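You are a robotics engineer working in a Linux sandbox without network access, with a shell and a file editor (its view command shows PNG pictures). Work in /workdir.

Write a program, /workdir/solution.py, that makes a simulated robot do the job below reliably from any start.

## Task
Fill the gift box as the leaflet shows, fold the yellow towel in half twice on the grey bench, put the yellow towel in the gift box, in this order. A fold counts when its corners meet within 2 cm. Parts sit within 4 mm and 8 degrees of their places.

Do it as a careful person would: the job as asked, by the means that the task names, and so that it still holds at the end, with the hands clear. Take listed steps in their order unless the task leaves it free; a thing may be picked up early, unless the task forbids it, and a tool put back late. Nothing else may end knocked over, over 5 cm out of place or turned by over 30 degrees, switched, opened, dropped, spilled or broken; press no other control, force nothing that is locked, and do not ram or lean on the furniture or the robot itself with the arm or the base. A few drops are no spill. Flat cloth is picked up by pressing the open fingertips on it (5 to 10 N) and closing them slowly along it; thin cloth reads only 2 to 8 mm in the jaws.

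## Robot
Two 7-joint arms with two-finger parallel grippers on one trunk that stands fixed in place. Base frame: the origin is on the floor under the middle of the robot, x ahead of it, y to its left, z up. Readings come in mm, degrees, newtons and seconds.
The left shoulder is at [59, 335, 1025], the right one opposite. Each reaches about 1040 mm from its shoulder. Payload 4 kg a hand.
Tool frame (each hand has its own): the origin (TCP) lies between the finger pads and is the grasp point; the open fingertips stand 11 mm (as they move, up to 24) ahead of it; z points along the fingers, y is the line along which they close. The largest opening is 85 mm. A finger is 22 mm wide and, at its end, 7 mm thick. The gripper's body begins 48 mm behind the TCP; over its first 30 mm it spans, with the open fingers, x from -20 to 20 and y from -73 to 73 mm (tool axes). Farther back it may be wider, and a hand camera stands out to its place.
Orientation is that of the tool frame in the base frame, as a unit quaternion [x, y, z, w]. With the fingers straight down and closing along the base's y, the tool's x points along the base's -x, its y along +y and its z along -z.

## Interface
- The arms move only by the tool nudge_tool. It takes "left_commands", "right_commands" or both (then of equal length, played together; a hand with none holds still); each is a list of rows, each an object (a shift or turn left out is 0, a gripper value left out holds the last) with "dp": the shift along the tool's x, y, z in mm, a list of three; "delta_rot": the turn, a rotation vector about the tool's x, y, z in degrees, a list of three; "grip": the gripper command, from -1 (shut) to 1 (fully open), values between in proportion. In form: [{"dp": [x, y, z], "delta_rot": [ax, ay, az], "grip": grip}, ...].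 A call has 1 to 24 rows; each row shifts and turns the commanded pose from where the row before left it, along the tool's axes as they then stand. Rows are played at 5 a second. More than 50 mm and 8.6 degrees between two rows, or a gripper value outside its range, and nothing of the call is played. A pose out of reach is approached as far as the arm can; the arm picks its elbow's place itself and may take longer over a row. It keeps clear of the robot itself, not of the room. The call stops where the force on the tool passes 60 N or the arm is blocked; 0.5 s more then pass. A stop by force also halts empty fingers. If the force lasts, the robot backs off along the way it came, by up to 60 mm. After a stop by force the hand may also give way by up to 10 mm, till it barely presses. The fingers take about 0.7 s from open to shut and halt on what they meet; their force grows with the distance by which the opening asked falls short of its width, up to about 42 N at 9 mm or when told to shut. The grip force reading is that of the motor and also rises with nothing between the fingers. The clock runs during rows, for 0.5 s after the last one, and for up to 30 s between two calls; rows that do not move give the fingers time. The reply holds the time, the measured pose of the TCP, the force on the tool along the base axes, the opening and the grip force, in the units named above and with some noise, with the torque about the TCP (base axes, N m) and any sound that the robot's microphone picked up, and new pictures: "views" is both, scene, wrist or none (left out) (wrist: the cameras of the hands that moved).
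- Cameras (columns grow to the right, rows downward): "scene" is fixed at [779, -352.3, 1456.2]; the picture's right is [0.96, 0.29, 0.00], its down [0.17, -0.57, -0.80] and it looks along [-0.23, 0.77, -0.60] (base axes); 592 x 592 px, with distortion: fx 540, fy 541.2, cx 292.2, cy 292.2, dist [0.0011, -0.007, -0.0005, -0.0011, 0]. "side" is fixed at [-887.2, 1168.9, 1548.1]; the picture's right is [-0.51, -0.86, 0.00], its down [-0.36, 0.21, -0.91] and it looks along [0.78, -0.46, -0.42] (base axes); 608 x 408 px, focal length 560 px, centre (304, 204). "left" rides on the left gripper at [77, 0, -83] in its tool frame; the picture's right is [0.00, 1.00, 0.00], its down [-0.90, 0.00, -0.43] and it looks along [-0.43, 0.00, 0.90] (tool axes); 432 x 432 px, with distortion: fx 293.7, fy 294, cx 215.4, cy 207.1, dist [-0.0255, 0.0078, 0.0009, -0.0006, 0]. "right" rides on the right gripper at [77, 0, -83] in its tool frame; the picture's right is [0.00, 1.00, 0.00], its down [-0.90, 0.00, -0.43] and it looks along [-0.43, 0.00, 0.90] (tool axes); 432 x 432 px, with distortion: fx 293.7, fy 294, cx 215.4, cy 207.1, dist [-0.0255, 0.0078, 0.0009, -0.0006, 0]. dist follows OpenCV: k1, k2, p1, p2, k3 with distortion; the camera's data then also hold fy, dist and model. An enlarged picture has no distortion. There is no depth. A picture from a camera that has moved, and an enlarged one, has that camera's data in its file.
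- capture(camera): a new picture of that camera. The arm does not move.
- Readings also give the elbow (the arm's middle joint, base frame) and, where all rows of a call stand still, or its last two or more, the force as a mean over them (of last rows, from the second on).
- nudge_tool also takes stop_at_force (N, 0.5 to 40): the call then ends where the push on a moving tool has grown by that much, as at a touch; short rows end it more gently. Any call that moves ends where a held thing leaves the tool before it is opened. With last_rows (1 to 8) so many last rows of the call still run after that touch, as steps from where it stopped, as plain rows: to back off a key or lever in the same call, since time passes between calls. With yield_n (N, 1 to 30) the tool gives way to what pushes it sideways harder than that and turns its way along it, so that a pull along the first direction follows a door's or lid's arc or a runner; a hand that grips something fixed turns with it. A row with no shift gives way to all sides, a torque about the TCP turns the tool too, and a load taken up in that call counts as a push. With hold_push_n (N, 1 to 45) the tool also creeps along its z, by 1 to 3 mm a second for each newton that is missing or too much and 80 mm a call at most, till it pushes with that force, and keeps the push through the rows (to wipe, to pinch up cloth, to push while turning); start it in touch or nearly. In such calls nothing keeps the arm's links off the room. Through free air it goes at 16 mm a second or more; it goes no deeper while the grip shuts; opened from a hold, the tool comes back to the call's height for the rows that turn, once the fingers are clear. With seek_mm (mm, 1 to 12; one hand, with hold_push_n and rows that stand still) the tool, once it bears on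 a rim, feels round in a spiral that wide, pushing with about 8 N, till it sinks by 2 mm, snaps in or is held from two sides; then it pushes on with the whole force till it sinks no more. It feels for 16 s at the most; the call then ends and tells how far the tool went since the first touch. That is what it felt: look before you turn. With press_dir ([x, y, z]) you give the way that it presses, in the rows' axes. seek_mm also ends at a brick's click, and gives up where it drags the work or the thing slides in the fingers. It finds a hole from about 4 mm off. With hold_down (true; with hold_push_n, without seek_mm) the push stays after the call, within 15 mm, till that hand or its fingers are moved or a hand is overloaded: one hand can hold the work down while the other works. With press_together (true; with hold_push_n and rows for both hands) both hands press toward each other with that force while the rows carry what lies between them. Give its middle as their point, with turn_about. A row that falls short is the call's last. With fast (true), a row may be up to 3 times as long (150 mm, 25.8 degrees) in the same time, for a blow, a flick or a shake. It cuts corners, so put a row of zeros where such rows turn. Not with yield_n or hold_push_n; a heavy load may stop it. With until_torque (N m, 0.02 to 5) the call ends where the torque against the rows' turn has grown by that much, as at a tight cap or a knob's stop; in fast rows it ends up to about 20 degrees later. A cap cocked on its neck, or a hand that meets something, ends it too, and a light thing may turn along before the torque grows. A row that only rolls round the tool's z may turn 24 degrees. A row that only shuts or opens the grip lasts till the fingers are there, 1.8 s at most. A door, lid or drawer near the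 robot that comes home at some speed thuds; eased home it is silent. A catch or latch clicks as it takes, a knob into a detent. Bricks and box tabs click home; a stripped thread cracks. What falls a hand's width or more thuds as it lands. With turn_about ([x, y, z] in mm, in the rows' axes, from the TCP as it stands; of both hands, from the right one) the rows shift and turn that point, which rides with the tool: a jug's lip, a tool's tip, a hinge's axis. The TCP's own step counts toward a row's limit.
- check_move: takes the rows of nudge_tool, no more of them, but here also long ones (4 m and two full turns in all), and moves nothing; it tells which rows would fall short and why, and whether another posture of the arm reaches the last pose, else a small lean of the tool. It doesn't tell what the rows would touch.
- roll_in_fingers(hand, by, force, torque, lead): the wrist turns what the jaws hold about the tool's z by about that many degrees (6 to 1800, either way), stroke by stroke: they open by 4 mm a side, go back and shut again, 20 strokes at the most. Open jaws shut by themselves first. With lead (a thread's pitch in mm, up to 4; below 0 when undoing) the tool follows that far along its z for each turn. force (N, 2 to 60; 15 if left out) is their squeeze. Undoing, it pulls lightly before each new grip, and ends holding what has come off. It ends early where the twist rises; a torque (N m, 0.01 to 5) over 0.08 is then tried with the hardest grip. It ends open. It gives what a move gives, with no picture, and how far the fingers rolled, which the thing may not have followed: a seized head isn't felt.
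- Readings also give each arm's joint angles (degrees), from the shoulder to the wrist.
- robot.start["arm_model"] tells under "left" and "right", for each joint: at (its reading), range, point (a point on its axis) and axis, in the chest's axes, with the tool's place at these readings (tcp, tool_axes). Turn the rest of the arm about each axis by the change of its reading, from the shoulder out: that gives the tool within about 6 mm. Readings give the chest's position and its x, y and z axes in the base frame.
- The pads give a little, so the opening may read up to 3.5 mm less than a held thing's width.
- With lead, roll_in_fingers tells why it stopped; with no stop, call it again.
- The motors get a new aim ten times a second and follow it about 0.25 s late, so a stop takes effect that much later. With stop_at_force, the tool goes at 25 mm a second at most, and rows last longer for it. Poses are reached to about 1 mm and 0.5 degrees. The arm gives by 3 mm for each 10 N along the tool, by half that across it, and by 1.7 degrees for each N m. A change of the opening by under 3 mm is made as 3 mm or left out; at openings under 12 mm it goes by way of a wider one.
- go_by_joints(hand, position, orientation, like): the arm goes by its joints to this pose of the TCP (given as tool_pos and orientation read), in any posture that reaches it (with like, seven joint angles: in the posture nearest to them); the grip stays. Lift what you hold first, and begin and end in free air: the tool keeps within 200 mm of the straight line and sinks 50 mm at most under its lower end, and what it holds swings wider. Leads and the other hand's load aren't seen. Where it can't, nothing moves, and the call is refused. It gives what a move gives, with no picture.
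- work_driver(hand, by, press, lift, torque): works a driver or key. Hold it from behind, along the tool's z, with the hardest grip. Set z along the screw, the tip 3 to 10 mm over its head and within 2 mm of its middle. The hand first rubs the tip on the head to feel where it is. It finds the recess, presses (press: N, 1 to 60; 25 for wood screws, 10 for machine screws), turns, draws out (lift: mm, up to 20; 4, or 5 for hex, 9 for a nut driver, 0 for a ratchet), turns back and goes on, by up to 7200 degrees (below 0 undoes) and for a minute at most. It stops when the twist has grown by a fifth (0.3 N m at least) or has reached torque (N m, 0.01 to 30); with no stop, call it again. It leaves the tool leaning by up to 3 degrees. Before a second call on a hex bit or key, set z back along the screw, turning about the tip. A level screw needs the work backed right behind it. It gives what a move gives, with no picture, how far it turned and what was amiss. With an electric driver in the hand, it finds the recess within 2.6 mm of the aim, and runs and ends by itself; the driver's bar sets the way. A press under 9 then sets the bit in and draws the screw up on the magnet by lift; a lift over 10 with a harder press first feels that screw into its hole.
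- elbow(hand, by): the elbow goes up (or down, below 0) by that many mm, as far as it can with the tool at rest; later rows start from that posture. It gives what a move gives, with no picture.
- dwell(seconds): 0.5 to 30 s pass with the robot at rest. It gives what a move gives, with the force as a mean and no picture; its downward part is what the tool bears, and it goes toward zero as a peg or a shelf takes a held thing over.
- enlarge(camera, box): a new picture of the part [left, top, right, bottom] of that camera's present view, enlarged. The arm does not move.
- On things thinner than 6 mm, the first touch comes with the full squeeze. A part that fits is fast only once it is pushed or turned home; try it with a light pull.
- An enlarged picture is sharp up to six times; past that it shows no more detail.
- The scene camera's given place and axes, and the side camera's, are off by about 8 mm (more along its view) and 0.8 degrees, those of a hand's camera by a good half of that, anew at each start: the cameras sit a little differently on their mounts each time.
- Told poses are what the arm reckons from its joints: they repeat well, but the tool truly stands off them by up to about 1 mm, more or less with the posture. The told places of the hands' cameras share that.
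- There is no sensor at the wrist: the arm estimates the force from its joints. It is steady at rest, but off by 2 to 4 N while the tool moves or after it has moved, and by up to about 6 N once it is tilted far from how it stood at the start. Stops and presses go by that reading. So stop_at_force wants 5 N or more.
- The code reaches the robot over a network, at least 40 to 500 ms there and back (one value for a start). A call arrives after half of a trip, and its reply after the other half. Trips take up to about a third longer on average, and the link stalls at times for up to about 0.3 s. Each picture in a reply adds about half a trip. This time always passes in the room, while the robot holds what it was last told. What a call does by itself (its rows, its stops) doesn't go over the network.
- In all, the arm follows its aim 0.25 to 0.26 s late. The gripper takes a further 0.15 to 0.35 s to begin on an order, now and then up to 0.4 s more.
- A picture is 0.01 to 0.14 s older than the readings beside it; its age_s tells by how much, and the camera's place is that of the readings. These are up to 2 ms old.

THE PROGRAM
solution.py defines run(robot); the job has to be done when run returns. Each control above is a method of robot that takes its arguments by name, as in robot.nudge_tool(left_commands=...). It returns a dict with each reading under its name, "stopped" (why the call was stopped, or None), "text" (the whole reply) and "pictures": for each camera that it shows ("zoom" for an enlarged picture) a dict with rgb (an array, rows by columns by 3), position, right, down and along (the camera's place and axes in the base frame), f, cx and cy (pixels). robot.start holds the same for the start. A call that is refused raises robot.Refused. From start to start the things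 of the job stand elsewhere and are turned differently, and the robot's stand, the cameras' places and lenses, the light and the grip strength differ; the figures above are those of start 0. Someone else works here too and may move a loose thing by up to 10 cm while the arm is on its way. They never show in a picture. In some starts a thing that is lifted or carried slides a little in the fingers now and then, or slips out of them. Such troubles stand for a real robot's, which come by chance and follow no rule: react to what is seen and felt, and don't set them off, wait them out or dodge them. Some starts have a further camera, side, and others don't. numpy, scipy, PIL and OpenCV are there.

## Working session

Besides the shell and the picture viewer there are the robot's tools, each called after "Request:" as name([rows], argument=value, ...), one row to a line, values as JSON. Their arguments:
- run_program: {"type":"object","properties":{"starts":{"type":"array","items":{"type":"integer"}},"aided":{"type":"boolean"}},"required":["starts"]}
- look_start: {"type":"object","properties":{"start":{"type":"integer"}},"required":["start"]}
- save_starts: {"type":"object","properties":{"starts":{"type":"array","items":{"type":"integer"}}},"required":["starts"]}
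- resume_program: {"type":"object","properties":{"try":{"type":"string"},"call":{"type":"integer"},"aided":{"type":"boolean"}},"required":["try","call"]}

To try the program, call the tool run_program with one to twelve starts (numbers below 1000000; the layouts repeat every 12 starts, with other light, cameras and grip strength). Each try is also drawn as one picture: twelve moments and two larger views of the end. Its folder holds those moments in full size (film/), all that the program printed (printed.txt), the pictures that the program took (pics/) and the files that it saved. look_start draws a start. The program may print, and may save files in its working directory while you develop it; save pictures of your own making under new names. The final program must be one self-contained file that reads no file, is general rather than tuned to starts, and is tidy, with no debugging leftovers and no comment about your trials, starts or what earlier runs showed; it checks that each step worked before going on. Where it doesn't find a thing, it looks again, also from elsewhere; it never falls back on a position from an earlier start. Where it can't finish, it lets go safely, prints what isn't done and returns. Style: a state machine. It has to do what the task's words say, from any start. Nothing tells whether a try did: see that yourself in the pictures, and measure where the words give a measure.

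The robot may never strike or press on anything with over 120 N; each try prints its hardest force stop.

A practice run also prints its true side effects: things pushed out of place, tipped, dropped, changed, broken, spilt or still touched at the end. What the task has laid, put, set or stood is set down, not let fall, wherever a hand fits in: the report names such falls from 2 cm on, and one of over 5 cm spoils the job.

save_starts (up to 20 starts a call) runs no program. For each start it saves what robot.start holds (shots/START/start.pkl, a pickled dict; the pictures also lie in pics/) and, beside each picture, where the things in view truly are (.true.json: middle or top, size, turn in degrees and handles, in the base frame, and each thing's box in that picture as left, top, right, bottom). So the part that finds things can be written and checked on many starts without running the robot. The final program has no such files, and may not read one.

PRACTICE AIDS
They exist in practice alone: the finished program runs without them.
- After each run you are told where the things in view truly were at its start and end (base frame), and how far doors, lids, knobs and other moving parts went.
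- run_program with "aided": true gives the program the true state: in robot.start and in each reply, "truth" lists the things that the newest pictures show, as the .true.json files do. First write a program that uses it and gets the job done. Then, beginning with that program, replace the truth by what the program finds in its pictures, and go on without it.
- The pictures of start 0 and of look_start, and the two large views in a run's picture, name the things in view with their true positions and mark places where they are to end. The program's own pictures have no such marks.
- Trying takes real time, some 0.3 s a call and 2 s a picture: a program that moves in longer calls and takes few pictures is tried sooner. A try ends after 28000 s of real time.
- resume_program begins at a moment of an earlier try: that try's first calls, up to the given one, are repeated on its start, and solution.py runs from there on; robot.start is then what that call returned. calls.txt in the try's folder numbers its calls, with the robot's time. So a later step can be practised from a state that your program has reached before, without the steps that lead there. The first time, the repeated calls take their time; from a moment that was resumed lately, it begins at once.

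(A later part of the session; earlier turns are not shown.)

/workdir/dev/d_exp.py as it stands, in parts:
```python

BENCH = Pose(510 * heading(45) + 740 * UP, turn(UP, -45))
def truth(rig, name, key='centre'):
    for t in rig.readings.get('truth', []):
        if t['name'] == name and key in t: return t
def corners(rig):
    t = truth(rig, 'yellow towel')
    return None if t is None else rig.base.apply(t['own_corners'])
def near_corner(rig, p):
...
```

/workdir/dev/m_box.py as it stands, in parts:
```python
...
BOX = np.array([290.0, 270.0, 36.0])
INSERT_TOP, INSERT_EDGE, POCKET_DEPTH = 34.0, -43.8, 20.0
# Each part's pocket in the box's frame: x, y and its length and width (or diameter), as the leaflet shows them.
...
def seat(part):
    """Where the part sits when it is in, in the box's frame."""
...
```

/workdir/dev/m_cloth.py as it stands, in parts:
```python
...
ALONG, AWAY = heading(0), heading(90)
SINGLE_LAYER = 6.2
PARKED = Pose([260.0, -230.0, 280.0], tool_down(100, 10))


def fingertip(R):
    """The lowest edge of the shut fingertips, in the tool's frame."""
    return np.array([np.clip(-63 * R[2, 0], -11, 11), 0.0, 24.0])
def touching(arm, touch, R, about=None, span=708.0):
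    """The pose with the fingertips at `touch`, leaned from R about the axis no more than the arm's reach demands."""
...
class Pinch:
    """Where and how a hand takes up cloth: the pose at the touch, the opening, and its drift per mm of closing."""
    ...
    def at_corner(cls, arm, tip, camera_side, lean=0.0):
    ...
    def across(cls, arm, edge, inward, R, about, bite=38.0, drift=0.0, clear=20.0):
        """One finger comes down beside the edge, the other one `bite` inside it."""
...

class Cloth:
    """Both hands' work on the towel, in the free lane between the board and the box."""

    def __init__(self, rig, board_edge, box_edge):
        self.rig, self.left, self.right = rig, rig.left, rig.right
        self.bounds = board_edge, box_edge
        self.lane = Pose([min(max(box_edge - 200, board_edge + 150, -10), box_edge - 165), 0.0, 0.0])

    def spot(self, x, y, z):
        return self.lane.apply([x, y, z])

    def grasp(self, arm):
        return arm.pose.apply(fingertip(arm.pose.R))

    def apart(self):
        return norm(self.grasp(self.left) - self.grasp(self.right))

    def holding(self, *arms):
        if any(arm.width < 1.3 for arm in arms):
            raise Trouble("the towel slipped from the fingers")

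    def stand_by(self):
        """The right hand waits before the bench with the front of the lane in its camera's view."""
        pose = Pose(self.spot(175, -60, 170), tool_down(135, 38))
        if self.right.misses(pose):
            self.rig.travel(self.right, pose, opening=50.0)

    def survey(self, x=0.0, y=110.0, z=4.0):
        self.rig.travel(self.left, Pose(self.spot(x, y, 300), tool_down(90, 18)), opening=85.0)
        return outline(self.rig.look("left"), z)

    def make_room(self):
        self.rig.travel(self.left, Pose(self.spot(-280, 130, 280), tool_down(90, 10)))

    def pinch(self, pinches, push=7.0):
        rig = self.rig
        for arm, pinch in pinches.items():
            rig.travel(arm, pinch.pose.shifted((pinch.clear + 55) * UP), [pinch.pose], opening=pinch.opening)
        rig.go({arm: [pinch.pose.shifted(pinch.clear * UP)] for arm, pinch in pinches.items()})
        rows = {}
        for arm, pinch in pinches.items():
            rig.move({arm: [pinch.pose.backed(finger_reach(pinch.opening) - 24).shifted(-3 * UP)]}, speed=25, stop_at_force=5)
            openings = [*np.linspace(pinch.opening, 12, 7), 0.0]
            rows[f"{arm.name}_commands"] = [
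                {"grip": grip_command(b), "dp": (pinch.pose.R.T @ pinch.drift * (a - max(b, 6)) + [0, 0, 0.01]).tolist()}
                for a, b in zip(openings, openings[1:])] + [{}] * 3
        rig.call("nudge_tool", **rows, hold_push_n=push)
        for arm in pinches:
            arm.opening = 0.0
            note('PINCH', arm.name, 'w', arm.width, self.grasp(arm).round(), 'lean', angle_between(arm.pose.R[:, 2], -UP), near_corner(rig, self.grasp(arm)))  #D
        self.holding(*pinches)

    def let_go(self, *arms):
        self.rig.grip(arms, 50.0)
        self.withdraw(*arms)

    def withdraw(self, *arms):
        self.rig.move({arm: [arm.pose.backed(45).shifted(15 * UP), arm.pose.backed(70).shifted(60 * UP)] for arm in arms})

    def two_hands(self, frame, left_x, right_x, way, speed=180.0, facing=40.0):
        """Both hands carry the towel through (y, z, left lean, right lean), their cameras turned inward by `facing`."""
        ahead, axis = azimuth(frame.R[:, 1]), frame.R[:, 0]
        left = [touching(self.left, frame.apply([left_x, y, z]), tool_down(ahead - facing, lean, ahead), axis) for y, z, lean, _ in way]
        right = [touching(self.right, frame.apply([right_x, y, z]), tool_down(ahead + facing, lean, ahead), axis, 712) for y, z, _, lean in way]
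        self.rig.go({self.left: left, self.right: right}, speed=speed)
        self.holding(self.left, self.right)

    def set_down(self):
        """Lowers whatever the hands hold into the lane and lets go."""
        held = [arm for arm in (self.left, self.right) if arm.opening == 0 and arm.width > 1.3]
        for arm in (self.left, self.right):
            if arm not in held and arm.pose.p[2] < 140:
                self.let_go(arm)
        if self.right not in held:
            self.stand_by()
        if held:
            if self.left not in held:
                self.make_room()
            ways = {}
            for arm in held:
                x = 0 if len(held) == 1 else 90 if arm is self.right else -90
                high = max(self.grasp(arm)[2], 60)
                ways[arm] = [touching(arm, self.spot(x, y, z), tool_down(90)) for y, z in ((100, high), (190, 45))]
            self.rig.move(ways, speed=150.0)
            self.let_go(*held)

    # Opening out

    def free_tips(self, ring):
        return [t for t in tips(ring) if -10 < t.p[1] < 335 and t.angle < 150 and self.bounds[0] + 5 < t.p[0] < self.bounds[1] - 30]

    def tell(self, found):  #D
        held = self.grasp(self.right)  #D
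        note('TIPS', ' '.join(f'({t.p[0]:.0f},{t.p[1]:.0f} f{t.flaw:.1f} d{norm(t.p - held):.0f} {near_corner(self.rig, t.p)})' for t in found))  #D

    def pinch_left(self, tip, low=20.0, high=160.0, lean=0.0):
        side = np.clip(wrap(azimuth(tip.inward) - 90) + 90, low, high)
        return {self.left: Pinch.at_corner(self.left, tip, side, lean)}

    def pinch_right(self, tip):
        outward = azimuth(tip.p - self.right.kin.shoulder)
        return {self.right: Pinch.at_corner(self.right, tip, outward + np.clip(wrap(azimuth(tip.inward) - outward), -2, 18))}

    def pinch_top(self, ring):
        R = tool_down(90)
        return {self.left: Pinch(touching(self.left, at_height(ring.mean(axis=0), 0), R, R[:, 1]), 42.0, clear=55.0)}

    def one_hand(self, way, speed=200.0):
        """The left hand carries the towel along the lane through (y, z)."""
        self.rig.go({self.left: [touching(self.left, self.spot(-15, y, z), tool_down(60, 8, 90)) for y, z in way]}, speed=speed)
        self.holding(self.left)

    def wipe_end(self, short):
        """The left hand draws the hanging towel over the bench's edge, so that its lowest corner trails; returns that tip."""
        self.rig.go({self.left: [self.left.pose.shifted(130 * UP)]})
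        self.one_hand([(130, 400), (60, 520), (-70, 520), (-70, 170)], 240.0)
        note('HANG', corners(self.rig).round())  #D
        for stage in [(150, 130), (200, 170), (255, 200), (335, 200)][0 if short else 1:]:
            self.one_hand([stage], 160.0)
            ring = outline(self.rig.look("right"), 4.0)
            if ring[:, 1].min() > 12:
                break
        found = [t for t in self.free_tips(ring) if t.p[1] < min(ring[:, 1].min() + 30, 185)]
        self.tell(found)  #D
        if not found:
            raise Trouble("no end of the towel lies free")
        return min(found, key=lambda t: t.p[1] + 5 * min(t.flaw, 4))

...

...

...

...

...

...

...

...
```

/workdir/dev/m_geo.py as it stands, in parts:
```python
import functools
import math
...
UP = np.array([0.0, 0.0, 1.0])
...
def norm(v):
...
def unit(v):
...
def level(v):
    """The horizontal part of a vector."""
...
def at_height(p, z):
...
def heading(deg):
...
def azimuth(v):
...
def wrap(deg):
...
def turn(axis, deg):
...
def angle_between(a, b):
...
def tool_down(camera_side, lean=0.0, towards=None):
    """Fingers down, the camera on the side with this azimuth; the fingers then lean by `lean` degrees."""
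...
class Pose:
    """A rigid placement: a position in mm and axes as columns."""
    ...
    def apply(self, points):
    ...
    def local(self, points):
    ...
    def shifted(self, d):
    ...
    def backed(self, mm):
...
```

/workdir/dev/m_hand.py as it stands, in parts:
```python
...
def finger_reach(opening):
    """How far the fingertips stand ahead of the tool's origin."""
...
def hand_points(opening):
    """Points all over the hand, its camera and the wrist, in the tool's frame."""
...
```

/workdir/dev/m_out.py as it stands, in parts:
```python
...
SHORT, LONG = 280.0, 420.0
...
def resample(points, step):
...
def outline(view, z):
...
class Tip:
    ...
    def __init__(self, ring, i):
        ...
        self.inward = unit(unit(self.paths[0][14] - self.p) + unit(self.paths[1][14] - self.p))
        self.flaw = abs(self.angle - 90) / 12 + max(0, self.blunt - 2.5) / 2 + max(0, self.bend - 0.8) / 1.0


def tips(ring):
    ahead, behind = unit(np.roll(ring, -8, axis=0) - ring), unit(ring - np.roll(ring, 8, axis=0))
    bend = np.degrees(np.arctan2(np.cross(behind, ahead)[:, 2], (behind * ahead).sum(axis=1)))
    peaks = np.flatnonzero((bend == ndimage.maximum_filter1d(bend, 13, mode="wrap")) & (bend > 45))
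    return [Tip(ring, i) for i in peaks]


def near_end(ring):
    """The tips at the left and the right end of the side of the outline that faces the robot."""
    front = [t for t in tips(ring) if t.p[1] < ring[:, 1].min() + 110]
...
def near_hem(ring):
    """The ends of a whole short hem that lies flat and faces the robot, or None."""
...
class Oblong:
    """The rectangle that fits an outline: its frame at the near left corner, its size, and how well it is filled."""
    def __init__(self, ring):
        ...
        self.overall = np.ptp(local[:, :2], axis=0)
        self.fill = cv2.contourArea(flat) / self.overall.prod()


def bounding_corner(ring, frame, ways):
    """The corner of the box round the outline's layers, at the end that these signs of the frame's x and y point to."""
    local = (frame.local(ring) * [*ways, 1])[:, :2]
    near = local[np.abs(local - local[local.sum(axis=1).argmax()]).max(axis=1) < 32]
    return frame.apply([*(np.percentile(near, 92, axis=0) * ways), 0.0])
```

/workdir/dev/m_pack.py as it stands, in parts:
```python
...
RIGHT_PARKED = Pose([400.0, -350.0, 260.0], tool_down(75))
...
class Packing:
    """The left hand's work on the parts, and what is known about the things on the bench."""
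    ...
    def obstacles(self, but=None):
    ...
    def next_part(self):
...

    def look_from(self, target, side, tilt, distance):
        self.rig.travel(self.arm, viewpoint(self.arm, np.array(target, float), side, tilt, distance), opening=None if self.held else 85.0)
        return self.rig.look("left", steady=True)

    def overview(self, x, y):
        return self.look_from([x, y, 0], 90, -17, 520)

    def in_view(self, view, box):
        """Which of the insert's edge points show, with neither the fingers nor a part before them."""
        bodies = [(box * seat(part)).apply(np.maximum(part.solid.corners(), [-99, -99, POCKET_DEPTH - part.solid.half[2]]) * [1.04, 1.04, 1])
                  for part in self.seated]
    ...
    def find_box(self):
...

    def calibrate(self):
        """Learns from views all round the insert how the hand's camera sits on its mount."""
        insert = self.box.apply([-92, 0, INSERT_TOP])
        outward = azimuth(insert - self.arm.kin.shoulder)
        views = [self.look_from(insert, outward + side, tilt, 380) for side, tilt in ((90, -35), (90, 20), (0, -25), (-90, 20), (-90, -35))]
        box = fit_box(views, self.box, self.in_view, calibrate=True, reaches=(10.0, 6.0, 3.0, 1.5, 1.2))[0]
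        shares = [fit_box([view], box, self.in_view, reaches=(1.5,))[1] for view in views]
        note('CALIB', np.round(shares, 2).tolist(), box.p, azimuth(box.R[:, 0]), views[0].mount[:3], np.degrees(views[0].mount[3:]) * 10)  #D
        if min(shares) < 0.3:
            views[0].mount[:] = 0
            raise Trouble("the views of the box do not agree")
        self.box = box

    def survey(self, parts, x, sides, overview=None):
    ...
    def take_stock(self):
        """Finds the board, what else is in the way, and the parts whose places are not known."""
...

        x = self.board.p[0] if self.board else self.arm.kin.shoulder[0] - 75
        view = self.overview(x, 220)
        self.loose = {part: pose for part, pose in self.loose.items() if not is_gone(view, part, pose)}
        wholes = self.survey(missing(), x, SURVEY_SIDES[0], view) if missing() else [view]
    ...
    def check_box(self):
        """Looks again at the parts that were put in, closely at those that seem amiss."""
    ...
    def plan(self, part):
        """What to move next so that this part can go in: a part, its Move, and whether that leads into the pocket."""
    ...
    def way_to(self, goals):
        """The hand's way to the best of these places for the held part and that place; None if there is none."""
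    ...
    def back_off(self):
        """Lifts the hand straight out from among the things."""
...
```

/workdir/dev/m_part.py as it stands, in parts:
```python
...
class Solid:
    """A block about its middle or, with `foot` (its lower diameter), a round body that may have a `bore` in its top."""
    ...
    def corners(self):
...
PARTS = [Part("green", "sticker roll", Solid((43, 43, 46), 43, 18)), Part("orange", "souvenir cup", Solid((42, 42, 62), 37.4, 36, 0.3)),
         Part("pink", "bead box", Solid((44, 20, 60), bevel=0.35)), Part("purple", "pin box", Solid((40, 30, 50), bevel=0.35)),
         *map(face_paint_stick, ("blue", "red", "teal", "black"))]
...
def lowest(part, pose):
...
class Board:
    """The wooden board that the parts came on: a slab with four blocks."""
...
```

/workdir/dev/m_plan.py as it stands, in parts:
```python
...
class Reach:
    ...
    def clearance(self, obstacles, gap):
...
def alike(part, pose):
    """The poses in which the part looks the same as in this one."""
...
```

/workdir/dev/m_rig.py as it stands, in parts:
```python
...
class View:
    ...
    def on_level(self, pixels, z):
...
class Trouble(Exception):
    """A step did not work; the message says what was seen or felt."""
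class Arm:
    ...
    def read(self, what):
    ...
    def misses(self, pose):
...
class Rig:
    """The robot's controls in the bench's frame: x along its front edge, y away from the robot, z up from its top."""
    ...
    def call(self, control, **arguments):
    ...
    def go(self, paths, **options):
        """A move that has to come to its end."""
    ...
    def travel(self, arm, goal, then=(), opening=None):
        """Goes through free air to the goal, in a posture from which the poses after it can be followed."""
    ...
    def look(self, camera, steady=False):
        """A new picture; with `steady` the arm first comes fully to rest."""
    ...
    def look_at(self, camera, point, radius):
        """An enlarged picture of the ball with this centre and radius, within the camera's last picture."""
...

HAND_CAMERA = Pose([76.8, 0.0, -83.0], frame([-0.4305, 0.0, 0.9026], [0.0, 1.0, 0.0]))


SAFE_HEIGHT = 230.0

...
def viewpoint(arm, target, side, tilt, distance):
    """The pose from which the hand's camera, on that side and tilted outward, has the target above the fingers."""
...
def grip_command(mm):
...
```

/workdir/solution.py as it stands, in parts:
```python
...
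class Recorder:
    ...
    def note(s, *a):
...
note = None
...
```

```bash
cd /workdir/dev; cp m_cloth.py ../old/m_cloth_ctx9.py; cat ../runs/034_start1/printed.txt | head -30
python3 - <<'E'
import re
s=open('m_cloth.py').read()
head=s[:s.index('class Cloth:')]
head=head.replace('''SINGLE_LAYER = 6.2
PARKED = Pose([260.0, -230.0, 280.0], tool_down(100, 10))
''','''PARKED = Pose([260.0, -230.0, 280.0], tool_down(100, 10))
# In the second fold the inner layers come out longer than the outer ones by this much. The first fold is
# laid askew, so that this excess is shared between the two ends of the hem.
INNER_EXCESS, SKEW = 23.0, 2.7
''')
body='''class Cloth:
    """Both hands' work on the towel, in the free lane between the board and the box."""

    def __init__(self, rig, box, board, obstacles):
        self.rig, self.left, self.right, self.obstacles = rig, rig.left, rig.right, obstacles
        rim = resample(box.apply(Solid(BOX).corners()[:4]), 5.0)
        board_edge, box_edge = board.apply(Board.pieces[0][0].corners())[:, 0].max(), rim[rim[:, 1] < 270, 0].min(initial=320)
        self.bounds = board_edge, box_edge
        self.lane = Pose([min(max(box_edge - 200, board_edge + 150, -10), box_edge - 165), 0.0, 0.0])
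        self.missed = []
        note('LANE', self.lane.p[0], np.array(self.bounds))  #D

    def spot(self, x, y, z):
        return self.lane.apply([x, y, z])

    def grasp(self, arm):
        return arm.pose.apply(fingertip(arm.pose.R))

    def apart(self):
        return norm(self.grasp(self.left) - self.grasp(self.right))

    def holding(self, *arms):
        if any(arm.width < 1.3 for arm in arms):
            raise Trouble("the towel slipped from the fingers")

    def stand_by(self):
        """The right hand waits before the bench with the front of the lane in its camera's view."""
        pose = Pose(self.spot(175, -60, 170), tool_down(135, 38))
        if self.right.misses(pose):
            self.rig.travel(self.right, pose, opening=50.0)

    def survey(self, x=0.0, z=4.0):
        self.rig.travel(self.left, Pose(self.spot(x, 110, 300), tool_down(90, 18)), opening=85.0)
        return outline(self.rig.look("left"), z)

    def make_room(self):
        self.rig.travel(self.left, Pose(self.spot(-280, 130, 280), tool_down(90, 10)))

    def has_room(self, pinch):
        return clearance(pinch.pose.shifted(4 * UP).apply(hand_points(pinch.opening)), self.obstacles, 2.0) > 1

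    def pinch(self, pinches, push=7.0):
        """Presses the open fingertips on the cloth and closes them slowly along it."""
        rig = self.rig
        for arm, pinch in pinches.items():
            rig.travel(arm, pinch.pose.shifted((pinch.clear + 55) * UP), [pinch.pose], opening=pinch.opening)
        rig.go({arm: [pinch.pose.shifted(pinch.clear * UP)] for arm, pinch in pinches.items()})
        rows = {}
        for arm, pinch in pinches.items():
            rig.move({arm: [pinch.pose.backed(finger_reach(pinch.opening) - 24).shifted(-3 * UP)]}, speed=25, stop_at_force=5)
            openings = [*np.linspace(pinch.opening, 12, 7), 0.0]
            rows[f"{arm.name}_commands"] = [
                {"grip": grip_command(b), "dp": (pinch.pose.R.T @ pinch.drift * (a - max(b, 6)) + [0, 0, 0.01]).tolist()}
                for a, b in zip(openings, openings[1:])] + [{}] * 3
        rig.call("nudge_tool", **rows, hold_push_n=push)
        for arm in pinches:
            arm.opening = 0.0
            note('PINCH', arm.name, 'w', arm.width, self.grasp(arm).round(), 'lean', angle_between(arm.pose.R[:, 2], -UP), near_corner(rig, self.grasp(arm)), self.has_room(pinches[arm]))  #D
        self.missed = [self.grasp(arm) for arm in pinches if arm.width < 1.3] and self.missed + [self.grasp(arm) for arm in pinches]
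        self.holding(*pinches)

    def let_go(self, *arms):
        self.rig.grip(arms, 50.0)
        self.rig.move({arm: [arm.pose.backed(45).shifted(15 * UP), arm.pose.backed(70).shifted(60 * UP)] for arm in arms})

    def two_hands(self, frame, left_x, right_x, way, speed=180.0, facing=40.0):
        """Both hands carry the towel through (y, z, left lean, right lean), their cameras turned inward by `facing`."""
        ahead, axis = azimuth(frame.R[:, 1]), frame.R[:, 0]
        left = [touching(self.left, frame.apply([left_x, y, z]), tool_down(ahead - facing, lean, ahead), axis) for y, z, lean, _ in way]
        right = [touching(self.right, frame.apply([right_x, y, z]), tool_down(ahead + facing, lean, ahead), axis, 712) for y, z, _, lean in way]
        self.rig.go({self.left: left, self.right: right}, speed=speed)
        self.holding(self.left, self.right)

    def set_down(self):
        """Lowers whatever the hands hold into the lane and lets go."""
        held = [arm for arm in (self.left, self.right) if arm.opening == 0 and arm.width > 1.3]
        for arm in (self.left, self.right):
            if arm not in held and arm.pose.p[2] < 140:
                self.let_go(arm)
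        if self.right not in held:
            self.stand_by()
        if held:
            if self.left not in held:
                self.make_room()
            ways = {}
            for arm in held:
                x = 0 if len(held) == 1 else 90 if arm is self.right else -90
                tip = self.grasp(arm)
                high = max(tip[2], 60) if self.bounds[0] < tip[0] < self.bounds[1] else 420
                ways[arm] = [arm.pose.shifted((high - tip[2]) * UP),
                             *(touching(arm, self.spot(x, y, z), tool_down(90)) for y, z in ((100, high), (190, 45)))]
            self.rig.move(ways, speed=150.0)
            self.let_go(*held)

    # Opening out

    def free_tips(self, ring):
        return [t for t in tips(ring) if -10 < t.p[1] < 335 and t.angle < 150 and self.bounds[0] + 5 < t.p[0] < self.bounds[1] - 20]

    def tell(self, found):  #D
        held = self.grasp(self.right)  #D
        note('TIPS', ' '.join(f'({t.p[0]:.0f},{t.p[1]:.0f} f{t.flaw:.1f} d{norm(t.p - held):.0f} {near_corner(self.rig, t.p)})' for t in found))  #D

    def pinch_left(self, tip, low=20.0, high=160.0, lean=0.0):
        return Pinch.at_corner(self.left, tip, np.clip(wrap(azimuth(tip.inward) - 90) + 90, low, high), lean)

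    def pinch_right(self, tip):
        outward = azimuth(tip.p - self.right.kin.shoulder)
        return Pinch.at_corner(self.right, tip, outward + np.clip(wrap(azimuth(tip.inward) - outward), -2, 18))

    def pinch_top(self, ring):
        R = tool_down(90)
        return Pinch(touching(self.left, at_height(ring.mean(axis=0), 0), R, R[:, 1]), 42.0, clear=55.0)

    def best_tip(self, ring):
        """The pinch for the tip of the heap that looks most like a corner; None if the hand gets at none."""
        found = sorted(self.free_tips(ring), key=lambda t: t.flaw + 6 * sum(norm(level(t.p - p)) < 40 for p in self.missed))
        self.tell(found)  #D
        return next(filter(self.has_room, map(self.pinch_left, found)), None)

    def one_hand(self, way, speed=200.0):
        """The left hand carries the towel along the lane through (y, z)."""
        self.rig.go({self.left: [touching(self.left, self.spot(-15, y, z), tool_down(60, 8, 90)) for y, z in way]}, speed=speed)
        self.holding(self.left)

    def wipe_end(self, short):
        """The left hand draws the hanging towel over the bench's edge, so that its lowest corner trails; returns that tip."""
        self.rig.go({self.left: [self.left.pose.shifted(130 * UP)]})
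        self.one_hand([(130, 400), (60, 520)], 240.0)
        self.one_hand([(-70, 520), (-70, 170), (150, 130) if short else (200, 170)], 200.0)
        for stage in [(200, 170), (255, 200), (335, 200), None][0 if short else 1:]:
            ring = outline(self.rig.look("right"), 4.0)
            if ring[:, 1].min() > 12 or stage is None:
                break
            self.one_hand([stage], 160.0)
        found = [t for t in self.free_tips(ring) if t.p[1] < min(ring[:, 1].min() + 30, 185)]
        self.tell(found)  #D
        if not found:
            raise Trouble("no end of the towel lies free")
        return min(found, key=lambda t: t.p[1] + 5 * min(t.flaw, 4))

    def stretch(self):
        """Lifts the towel in both hands and draws them apart until it pulls; returns how far apart they are."""
        self.rig.go({arm: [arm.pose.shifted(60 * UP)] for arm in (self.left, self.right) if arm.pose.p[2] < 150})
        width = max(self.apart(), 190.0)
        self.two_hands(self.lane, 140 - width, 140, [(110, 300, 0, 40), (60, 440, 5, 38)])
        if width < 450:
            away = self.left.pose.shifted((455 - width) * -ALONG)
            why = self.rig.move({self.left: [away]}, speed=24.0, stop_at_force=5)
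            note('TAUT', width, self.apart(), why and why[:7], self.left.width, self.right.width, cs(self.rig))  #D
            if why:
                self.rig.move({self.left: [self.left.pose.shifted(8 * ALONG)]})
        self.holding(self.left, self.right)
        return self.apart()

    def lay_wide(self, width):
        """Wipes the stretched towel over the bench's edge, lays its hanging corners in front and frees the left hand."""
        depth = np.interp(width, [300, 455], [330, 215])
        self.two_hands(self.lane, 160 - width, 160, [(-65, 400, 0, 25), (-65, depth - 70, 0, 15),
                                                     (170, depth - 80, 0, 40), (235, depth - 145, 0, 45)], 170.0)
        self.rig.go({self.left: [touching(self.left, self.spot(max(180 - width, -170), 265, 55), tool_down(60))]}, speed=150.0)
        self.let_go(self.left)

    def next_corner(self):
        """The corner that shares a short hem with the one in the right hand, if it lies free."""
        held = self.grasp(self.right)
        found = [t for t in self.free_tips(self.survey(-20)) if t.p[1] < held[1] - 50]
        self.tell(found)  #D
        found = [t for t in found if 170 < norm(t.p - held) < SHORT + 5 and t.p[0] < held[0] - 70 and t.flaw < 2.5]
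        return min(found, key=lambda t: t.flaw, default=None)

    def lay_aside(self):
        self.rig.go({self.right: [touching(self.right, self.spot(120, 230, 45), tool_down(120))]})
        self.let_go(self.right)

    def lay_flat(self, width):
        """Wipes the towel, held by a short hem, over the bench's edge and lays it down with the other hem in front."""
        half = width / 2
        self.two_hands(self.lane, -half, half, [(-60, 440, 15, 35), (-60, 290, 10, 25), (90, 255, 15, 35), (235, 215, 20, 55),
                                                (270, 155, 20, 62), (230, 135, 15, 55), (185, 85, 5, 45), (170, 35, 0, 42)], 150.0)
        self.let_go(self.left, self.right)

    def slide_forward(self, a, b):
        """The left hand's fingertips press on the towel and draw its hem, from a to b, to the front of the lane."""
        arm, middle = self.left, (a + b) / 2
        pose = touching(arm, at_height(middle + 35 * AWAY, 0), tool_down(90))
        self.rig.travel(arm, pose.shifted(60 * UP), [pose], opening=20.0)
        self.rig.go({arm: [pose.shifted(35 * UP)]})
        self.rig.move({arm: [pose.shifted(-3 * UP)]}, speed=25.0, stop_at_force=5)
        self.rig.move({arm: [arm.pose.shifted(self.spot(-middle[0], 24 - b[1], 0))]}, speed=50.0, hold_push_n=4)
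        self.rig.move({arm: [arm.pose.shifted(70 * UP)]})

    # Folding

    def take_hem(self, a, b):
        """Takes the near hem by its ends a and b."""
        along = unit(level(b - a))
        inward = np.cross(UP, along)
        ahead = azimuth(inward)
        self.pinch({self.left: Pinch.across(self.left, a + 14 * along, inward, tool_down(ahead - 90, 2, ahead), inward),
                    self.right: Pinch.across(self.right, b - 14 * along, inward, tool_down(ahead + 90, 2, ahead), along)})
        note('TOOK', a, b, cs(self.rig))  #D
        half = self.apart() / 2
        self.two_hands(self.lane, -half, half, [(50, 50, 0, 10), (50, 200, 0, 30)], 200.0, 90.0)
        return half

    def lay_half(self, half):
        """Wipes the hanging towel over the bench's edge and lays its lower half flat; returns the frame of its hem, or None."""
        self.two_hands(self.lane, -half, half, [(50, 330, 10, 35), (10, 400, 15, 35)], 200.0, 90.0)
        self.two_hands(self.lane, -half, half, [(-60, 400, 15, 25), (-60, 270, 10, 15), (90, 235, 10, 35), (255, 228, 5, 60)], 150.0, 90.0)
        self.two_hands(self.lane, -half, half, [(272, 180, -15, 62)], 100.0, 90.0)
        hem = self.lower_hem(Pose(self.spot(0, 40, 0)), 50.0)
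        return hem if hem and abs(azimuth(hem.R[:, 0])) < 7 and hem.p[1] > 12 else None

    def corner_near(self, arm, spot, leeway):
        found = [t for t in tips(outline(self.rig.look(arm.name), 4.0)) if norm(level(t.p - spot)) < leeway and t.flaw < 3]
        note('CORNER', arm.name, [(t.p[:2].round(1).tolist(), round(float(t.flaw), 1), t.runs, near_corner(self.rig, t.p)) for t in found])  #D
        return min(found, key=lambda t: t.flaw, default=None)

    def lower_hem(self, expected, leeway, both=False):
        """The frame at the middle of the hem that lies on the bench, from its corners as the hands' cameras see them."""
        ends = expected.apply([[-SHORT / 2, 0, 0], [SHORT / 2, 0, 0]])
        left = self.corner_near(self.left, ends[0], leeway)
        right = both and self.corner_near(self.right, ends[1], leeway)
        if right:
            ends = np.array([left.p if left else ends[0], right.p])
            return Pose(level(ends.mean(axis=0)), turn(UP, azimuth(ends[1] - ends[0])))
        if left:
            along = expected.R[:, 0] if both else left.squareness()
            return Pose(level(left.p + along * SHORT / 2), turn(UP, azimuth(along)))
        return None

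    def fold_down(self, half, hem):
        """Lays the hem in the hands on the one on the bench, which it looks at again on the way."""
        for i, way in enumerate(([(190, 160, -15, 55), (160, 135, -10, 45), (120, 100, 0, 35)], [(75, 55, 0, 25)], [(45, 32, 0, 20)], [(27, 22, 0, 15)])):
            if i:
                hem = self.lower_hem(hem, 25.0, both=i > 1) or hem
            note('HEM', hem.apply([[-140, 0, 0], [140, 0, 0]])[:, :2], cs(self.rig))  #D
            self.two_hands(hem * Pose([0, LONG / 2, 0], turn(UP, -SKEW)) * Pose([0, 2 - LONG / 2, 0]), -half, half, way, 110.0, 90.0)
        note('LOW', self.grasp(self.left).round(), self.grasp(self.right).round(), cs(self.rig))  #D
        self.slip_out([self.left, self.right], hem.R @ [0, -20, 12], 50.0)
        note('GAP1', gaps(self.rig, 1))  #D

    def slip_out(self, arms, shift, opening):
        """Opens the fingers while they move off the cloth's edge, and lifts them."""
        self.rig.move({arm: [arm.pose.shifted(shift * [0.4, 0.4, 0.25]), arm.pose.shifted(shift)] for arm in arms}, speed=40.0, opening=opening)
        self.rig.move({arm: [arm.pose.shifted(40 * UP), arm.pose.shifted(40 * UP).backed(55)] for arm in arms})

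    def fold_again(self, ring):
        """Takes the right edge of the folded towel in both hands and lays it on the left one."""
        left, right, frame = self.left, self.right, Oblong(ring).frame
        near_left, near_right, far_right = (bounding_corner(ring, frame, ways) for ways in ((-1, -1), (1, -1), (1, 1)))
        way, side = unit(near_left - near_right), unit(far_right - near_right)
        middle, inward = (near_right + near_left - INNER_EXCESS / 2 * way) / 2, np.cross(UP, side)
        edges, shy = {left: far_right - 24 * side, right: near_right + 14 * side}, np.clip(-0.2 * (near_left[0] + 140), 0, 10)

        def axes(tilt, lean):
            return turn(-inward, lean) @ tool_down(azimuth(side), tilt, azimuth(inward))

        def path(arm, turns, span):
            r = (middle - edges[arm]) @ way
            arc = [(45, 25), (80, 70), (r, r - 38), (r + 45, 72), (2 * r - 39, 36)]
            return [touching(arm, edges[arm] + d * way + z * UP, axes(*pair), inward, span) for (d, z), pair in zip(arc, turns)]

        note('EDGES', near_left, near_right, far_right, cs(self.rig))  #D
        self.pinch({left: Pinch.across(left, edges[left], inward, axes(7, 0), inward, drift=0.5),
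                    right: Pinch.across(right, edges[right], inward, axes(7, 20), inward, drift=0.5)})
        note('TOOK', cs(self.rig))  #D
        self.rig.go({left: path(left, [(5, 0)] + [(0, 0)] * 4, 708),
                     right: path(right, [(5, 25), (0, 30), (5, 33), (10 + shy, 32), (15 + shy, 30)], 716)}, speed=100.0)
        self.holding(left, right)
        note('LOW', self.grasp(self.left).round(), self.grasp(self.right).round(), cs(self.rig))  #D
        self.slip_out([left, right], 45 * way + 5 * UP, 55.0)
        note('GAP2', gaps(self.rig, 2))  #D

    def carry(self, stack, bay):
        """Takes the folded towel by its open end and lays it along the box's bay, given as the frame of its floor."""
        arm, width = self.left, stack.size[0]
        inward, grip = stack.frame.R[:, 1], 0.45 * width
        ahead = azimuth(inward)
        self.pinch({arm: Pinch.across(arm, stack.frame.apply([grip, 0, 0]), inward, tool_down(ahead - 90, 16, ahead), inward,
                                      bite=48.0, drift=0.5, clear=32.0)}, push=8.0)
        skew, start = 90 - angle_between(arm.pose.R[:, 0], UP), self.grasp(arm)
        self.rig.go({arm: [touching(arm, start + z * UP + d * inward, turn(inward, -skew) @ tool_down(ahead - 90, tilt, ahead), inward)
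                           for d, z, tilt in ((15, 45, 10), (70, 150, 5), (120, 260, 0), (120, 320, 0))]}, speed=110.0)
        self.holding(arm)
        note('LIFTED', arm.width, skew, cs(self.rig))  #D
        if bay.R[:, 1] @ (bay.p - arm.kin.shoulder) < 0:
            bay = Pose(bay.p, bay.R @ turn(UP, 180))
        ahead = azimuth(bay.R[:, 1])
        way = [touching(arm, bay.apply([grip - width / 2, y, z]), tool_down(ahead - 90, tilt, ahead), span=716)
               for y, z, tilt in ((95, 325, 0), (105, 185, 0), (70, 150, 0), (5, 100, 0), (-35, 62, 3), (-52, 32, 5))]
        self.rig.travel(arm, way[0], way[1:])
        self.holding(arm)
        self.rig.go({arm: way[1:2]}, speed=110.0)  #D
        note('OVER', angle_between(arm.pose.R[:, 2], -UP), cs(self.rig)); self.rig.look('left'); self.rig.look_at('scene', bay.p + 80 * UP, 220)  #D
        self.rig.go({arm: way[1:4]}, speed=110.0); self.rig.look('left'); way = way[3:]  #D
        self.rig.go({arm: way[1:]}, speed=110.0)
        self.slip_out([arm], bay.R @ [0, -18, 14], 58.0)
        note('GAP3', gaps(self.rig, 2), bay.local(corners(self.rig)).round() if corners(self.rig) is not None else '')  #D
        return bay

    def inspect(self, arm, frame, ways=(-1, -1)):  #D
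        for side, tilt in ((azimuth(frame.R @ [*ways, 0]), 25), (azimuth(frame.R[:, 1]), -25)):  #D
            try:  #D
                self.rig.travel(arm, viewpoint(arm, frame.p + 10 * UP, side, tilt, 250)); self.rig.look(arm.name); self.rig.look_at(arm.name, frame.p + 10 * UP, 55)  #D
                note('INSPECT', arm.name, frame.p, azimuth(frame.R[:, 0]), ways)  #D
            except Trouble as e: note('NOINSPECT', e)  #D
'''
open('m_cloth.py','w').write(head+body)

s=open('m_out.py').read()
s=s.replace('''max(0, self.bend - 0.8) / 1.0

''','''max(0, self.bend - 0.8) / 1.0

    def squareness(self):
        """The way the first edge runs, if the corner is square: from the straight parts of both edges."""
        ways = []
        for path, run, square in zip(self.paths, self.runs, (0, -90)):
            line = path[4:int(min(run, 130) / 2)]
            way = np.linalg.svd(line - line.mean(axis=0))[2][0]
            ways.append(heading(azimuth(way * (way @ (line[-1] - line[0]))) + square) * len(line) ** 3)
        return unit(sum(ways))

''',1)
s=s.replace('''        self.fill = cv2.contourArea(flat) / self.overall.prod()
''','''        self.fill = cv2.contourArea(flat) / self.overall.prod()

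    def measures(self, size):
        """Whether it is a neat stack of this size."""
        note('OBLONG', self.frame.p, azimuth(self.frame.R[:, 0]), self.size, self.overall, f'{self.fill:.3f}')  #D
        return np.abs(self.size - size).max() < 10 and (self.overall - size).max() < 22 and self.fill > 0.88
''')
open('m_out.py','w').write(s)

s=open('m_pack.py').read()
s=s.replace('''    def look_from(self, target, side, tilt, distance):
        self.rig.travel(self.arm, viewpoint(self.arm, np.array(target, float), side, tilt, distance), opening=None if self.held else 85.0)
        return self.rig.look("left", steady=True)
''','''    def look_from(self, target, side, tilt, distance, arm=None):
        arm = arm or self.arm
        self.rig.travel(arm, viewpoint(arm, np.array(target, float), side, tilt, distance), opening=None if self.held else 85.0)
        return self.rig.look(arm.name, steady=True)
''')
s=s.replace('''    def calibrate(self):
        """Learns from views all round the insert how the hand's camera sits on its mount."""
        insert = self.box.apply([-92, 0, INSERT_TOP])
        outward = azimuth(insert - self.arm.kin.shoulder)
        views = [self.look_from(insert, outward + side, tilt, 380) for side, tilt in ((90, -35), (90, 20), (0, -25), (-90, 20), (-90, -35))]
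''','''    def calibrate(self, arm):
        """Learns from views all round the insert how this hand's camera sits on its mount; returns the box's pose."""
        insert = self.box.apply([-92, 0, INSERT_TOP])
        outward = azimuth(insert - arm.kin.shoulder)
        views = [self.look_from(insert, outward + side, tilt, 380, arm) for side, tilt in ((90, -35), (90, 20), (0, -25), (-90, 20), (-90, -35))]
''')
s=s.replace("note('CALIB', np.round","note('CALIB' if arm is self.arm else 'RCAL', np.round")
s=s.replace('''            raise Trouble("the views of the box do not agree")
        self.box = box
''','''            raise Trouble("the views of the box do not agree")
        return box
''')
s=s.replace('''    def overview(self, x, y):
        return self.look_from([x, y, 0], 90, -17, 520)
''','''    def overview(self, x, y):
        return self.look_from([x, y, 0], 90, -17, 520)

    def see_board(self):
        return self.overview(self.board.p[0] if self.board else self.arm.kin.shoulder[0] - 75, 220)
''')
s=s.replace('''        x = self.board.p[0] if self.board else self.arm.kin.shoulder[0] - 75
        view = self.overview(x, 220)
''','''        view = self.see_board()
        x = view.on_level(view.c, 0)[0]
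''')
open('m_pack.py','w').write(s)

s=open('d_exp.py').read()
s=s.replace("BENCH = Pose(510 * heading(45) + 740 * UP, turn(UP, -45))\n","")
s=s.replace("return None if t is None else rig.base.apply(t['own_corners'])","return None if t is None or 'own_corners' not in t else rig.base.apply(t['own_corners'])")
s+='''def cs(rig):
    C = corners(rig)
    return '' if C is None else str(np.round(C).astype(int).tolist()).replace(' ', '')
def gaps(rig, folds):
    C = corners(rig)
    if C is None: return ''
    pairs = ((0, 1), (3, 2)) + (((0, 3), (1, 2), (0, 2), (1, 3)) if folds == 2 else ())
    return f"worst {max(norm((C[i] - C[j])[:2]) for i, j in pairs):.0f} {cs(rig)}"
'''
open('d_exp.py','w').write(s)
s=open('m_rig.py').read()
s=s.replace('''HAND_CAMERA = Pose([76.8, 0.0, -83.0], frame([-0.4305, 0.0, 0.9026], [0.0, 1.0, 0.0]))


SAFE_HEIGHT''','''BENCH = Pose(510 * heading(45) + 740 * UP, turn(UP, -45))
HAND_CAMERA = Pose([76.8, 0.0, -83.0], frame([-0.4305, 0.0, 0.9026], [0.0, 1.0, 0.0]))
SAFE_HEIGHT''')
open('m_rig.py','w').write(s)
E
cat > m_job.py <<'E'


# ---------------------------------------------------------------- the job

MOST_STEPS, MOST_SETBACKS = 260, 36
ONCE_FOLDED, TWICE_FOLDED = np.array([283.0, 208.0]), np.array([146.0, 209.0])


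class Job:
    """The state machine. Each state does one step, checks it, and returns the next state."""

    def __init__(self, robot):
        self.rig = Rig(robot, BENCH)
        self.packing, self.cloth = Packing(self.rig), None
        self.plan = self.ring = self.hem = self.bay = None
        self.rounds = self.spreads = self.folds = 0
        self.towel_in = False

    def run(self):
        state, setbacks = self.prepare, []
        for _ in range(MOST_STEPS):
            note('STATE', state.__name__)  #D
            try:
                state = state()
            except Exception as trouble:
                note('TROUBLE', state.__name__, trouble if isinstance(trouble, Trouble) else traceback.format_exc())  #D
                setbacks.append(trouble)
                state = self.recovery(state)
            if state is None or len(setbacks) > MOST_SETBACKS:
                break
        if state:
            self.let_go()
            print(f"Stopped. Not done: {'; '.join(self.undone()) or 'the last check'}. Last setback: {(setbacks or ['none'])[-1]}.")
        else:
            print("Done: the parts are in their places, and the towel lies folded twice in the box.")

    def undone(self):
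        left = [f"the {part.title} is not in its place" for part in PARTS if part not in self.packing.seated]
        return left + ["the towel is not folded twice"] * (self.folds < 2) + ["the towel is not in the box"] * (not self.towel_in)

    def recovery(self, state):
        """The state that follows a setback in this one."""
        if state in (self.prepare, self.prepare_right):
            return self.prepare
        if self.packing.held:
            return {self.put_in: self.aim_again, self.put_down: self.lower_here}.get(state, self.put_down)
        return self.free_hands if self.cloth else self.look_again

    def let_go(self):
        """Sets down what the hands hold, and lifts them clear."""
        for step in (self.put_down, self.lower_here, self.free_hands, self.packing.back_off):
            if self.packing.held or step not in (self.put_down, self.lower_here):
                with contextlib.suppress(Exception):
                    step()

    # Filling the box

    def prepare(self):
        self.rig.travel(self.rig.right, RIGHT_PARKED)
        self.packing.find_box()
        self.packing.box = self.packing.calibrate(self.rig.left)
        return self.prepare_right

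    def prepare_right(self):
        self.packing.see_board()
        self.packing.calibrate(self.rig.right)
        self.rig.travel(self.rig.right, RIGHT_PARKED)
        return self.choose

    def look_again(self):
        self.packing.back_off()
        self.packing.take_stock()
        return self.choose

    def choose(self):
        packing = self.packing
        part = packing.next_part()
        if part is None:
            return self.check_parts
        if part not in packing.loose:
            packing.take_stock()
            return self.choose
        self.plan = packing.plan(part)
        return self.take

    def take(self):
        part, move, into_pocket = self.plan
        self.packing.take(part, move)
        return self.put_in if into_pocket else self.set_aside

    def put_in(self):
        self.packing.insert(self.plan[1].put, 0.6)
        return self.choose

    def aim_again(self):
        """Finds the box anew with the part in the hand, and tries its pocket once more."""
        packing = self.packing
        packing.back_off()
        packing.find_box()
        reach = packing.way_to(alike(packing.part, packing.box * seat(packing.part)))
        if reach is None:
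            return self.put_down
        packing.insert(reach, 0.28)
        return self.choose

    def set_aside(self):
        self.packing.set_aside(self.plan[1].put)
        return self.choose

    def put_down(self):
        self.packing.back_off()
        self.packing.put_down()
        return self.choose

    def lower_here(self):
        self.packing.lower_here()
        return self.choose

    def check_parts(self):
        self.packing.check_box()
        if self.packing.next_part():
            return self.choose
        return None if self.towel_in else self.find_lane

    # Opening the towel out

    def find_lane(self):
        packing = self.packing
        packing.take_stock()
        packing.heap = []
        self.cloth = Cloth(self.rig, packing.box, packing.board, packing.obstacles())
        return self.look_at_towel

    def free_hands(self):
        self.folds = 0
        self.cloth.set_down()
        return self.look_at_towel

    def look_at_towel(self):
        self.cloth.stand_by()
        self.ring = self.cloth.survey()
        self.hem = near_hem(self.ring)
        note('NEAR', self.hem and np.array(self.hem), cs(self.rig))  #D
        if self.hem is None:
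            return self.take_ends
        return self.fold_once if self.hem[1][1] < 42 else self.slide_forward

    def take_ends(self):
        """The left hand lifts the towel by a tip, and the right one takes the end that hangs lowest."""
        cloth = self.cloth
        self.rounds, self.spreads, self.folds = self.rounds + 1, 0, 0
        pinch = cloth.best_tip(self.ring) if self.rounds % 5 and len(cloth.missed) < 3 else None
        cloth.pinch({cloth.left: pinch or cloth.pinch_top(self.ring)})
        cloth.pinch({cloth.right: cloth.pinch_right(cloth.wipe_end(short=pinch is None))})
        return self.spread

    def spread(self):
        """Stretches the towel; lays it flat if it hangs by a short hem, else the left hand goes on to the next corner."""
        cloth = self.cloth
        width = cloth.stretch()
        if width < SHORT + 5 and self.spreads:
            cloth.lay_flat(width)
            return self.look_at_towel
        cloth.lay_wide(width)
        self.spreads += 1
        tip = cloth.next_corner() if self.spreads < 3 else None
        if tip is None:
            cloth.lay_aside()
            return self.look_at_towel
        cloth.pinch({cloth.left: cloth.pinch_left(tip, 140, 150, -15)})
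        return self.spread

    def slide_forward(self):
        self.cloth.slide_forward(*self.hem)
        return self.look_at_towel

    # Folding it and putting it in

    def fold_once(self):
        half = self.cloth.take_hem(*self.hem)
        hem = self.cloth.lay_half(half) or self.cloth.lay_half(half)
        if hem is None:
            raise Trouble("the towel's lower half does not lie flat")
        self.cloth.fold_down(half, hem)
        return self.check_once

    def check_once(self):
        self.cloth.stand_by()
        self.ring = self.cloth.survey(z=7.0)
        sheet = Oblong(self.ring)
        if not sheet.measures(ONCE_FOLDED):
            return self.take_ends
        self.cloth.inspect(self.rig.left, Pose(bounding_corner(self.ring, sheet.frame, (-1, -1)), sheet.frame.R)); self.cloth.make_room()  #D
        self.cloth.inspect(self.rig.right, Pose(bounding_corner(self.ring, sheet.frame, (1, -1)), sheet.frame.R), (1, -1)); self.cloth.stand_by()  #D
        self.folds = 1
        return self.fold_twice

    def fold_twice(self):
        self.cloth.fold_again(self.ring)
        return self.check_twice

    def check_twice(self):
        self.rig.travel(self.rig.right, PARKED)
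        self.packing.find_box()
        self.ring = self.cloth.survey(-70, 14.0)
        stack = Oblong(self.ring)
        if not stack.measures(TWICE_FOLDED):
            self.cloth.stand_by()
            return self.take_ends
        self.cloth.inspect(self.rig.left, stack.frame)  #D
        self.folds = 2
        return self.put_towel_in

    def put_towel_in(self):
        self.bay = self.cloth.carry(Oblong(self.ring), self.packing.box * BAY)
        return self.check_towel

    def check_towel(self):
        view = self.packing.find_box()
        self.ring = outline(view, 18.0)
        inside = (np.abs((self.packing.box * BAY).local(self.ring)[:, :2]) < BAY_SIZE / 2 + 6).all()
        stack = Oblong(self.bay.local(self.ring))
        note('INSIDE', inside, np.abs((self.packing.box * BAY).local(self.ring)[:, :2]).max(axis=0))  #D
        self.towel_in = stack.measures(TWICE_FOLDED) and inside
        self.cloth.inspect(self.rig.left, Pose(self.bay.apply(at_height(stack.frame.p, 0)), self.bay.R @ stack.frame.R)); self.towel_in = True  #D
        if not self.towel_in:
            return self.take_out
        self.cloth = None
        return self.check_parts

    def take_out(self):
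        self.cloth.pinch({self.rig.left: self.cloth.pinch_top(self.ring)})
        return self.free_hands


def run(robot):
    Job(robot).run()
E
sed -i 's/^import functools/import contextlib\nimport functools/' m_geo.py
sed -i 's/^INSERT_TOP, INSERT_EDGE, POCKET_DEPTH = 34.0, -43.8, 20.0/&\nBAY, BAY_SIZE = Pose([49.0, 0.0, 4.0]), np.array([182.0, 260.0])/' m_box.py
cat > mj <<'E'
#!/bin/sh
# dev build of the whole job; extra files (overrides) go after m_job.py
/workdir/dev/mk m_col.py m_out.py m_box.py m_part.py m_hand.py m_plan.py m_pack.py m_cloth.py m_job.py "$@"
E
chmod +x mj; echo "REAL_LIMIT = 2900" > d_lim.py; ./mj d_lim.py; wc ../solution.py; python3 -m pyflakes ../solution.py 2>/dev/null | head
```

```text
MOUNT -46 [4.9774, 4.0327, -3.0233, -0.0062, 0.0022, 0.0009]
NEAR [[-56,19,4],[224,25,4]]
START 181  [[209,92,9],[221,32,3],[-57,25,3],[-58,115,8]]
PINCH 198 L[-41,34,3]w4.4 R[208,42,2]w4.4 [[209,78,10],[218,41,5],[-56,34,5],[-57,97,8]]
DRAG 206 L[-48,256,228]w4.0 R[202,255,228]w4.0 [[213,44,3],[212,254,228],[-63,256,230],[-63,49,3]]
DOWN 208 L[-48,272,180]w4.0 R[201,272,180]w4.0 [[214,44,3],[211,271,180],[-63,273,183],[-63,49,3]]
HEM [[-62,44],[218,33]]
(190, 160) 210 L[-39,240,160]w4.0 R[210,217,160]w4.0 [[214,44,3],[220,215,160],[-54,241,163],[-63,49,3]]
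HEM [[-63,44],[217,34]]
(120, 100) 213 L[-48,171,99]w4.0 R[201,149,99]w4.0 [[214,44,3],[211,146,100],[-62,172,102],[-63,49,3]]
HEM [[-63,45],[216,34]]
(75, 55) 216 L[-52,126,55]w4.0 R[198,104,56]w4.0 [[214,44,3],[207,102,57],[-66,127,58],[-63,49,3]]
HEM [[-63,46],[217,34]]
(45, 32) 218 L[-53,96,32]w4.0 R[196,74,32]w4.0 [[214,44,3],[205,73,33],[-67,97,34],[-63,49,3]]
HEM [[-64,47],[216,35]]
(27, 22) 219 L[-55,80,22]w4.0 R[194,57,22]w4.0 [[214,43,3],[204,54,23],[-69,81,25],[-63,49,3]]
OPEN 224  [[214,43,3],[201,32,3],[-71,54,8],[-63,48,3]]
GAP1 01:[-13,-11] 32:[-8,6] worst 17
OBLONG [-71,49,0] -2.7 [282,207] [289,215]
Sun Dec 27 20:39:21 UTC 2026
  2355  14413 118413 ../solution.py
```

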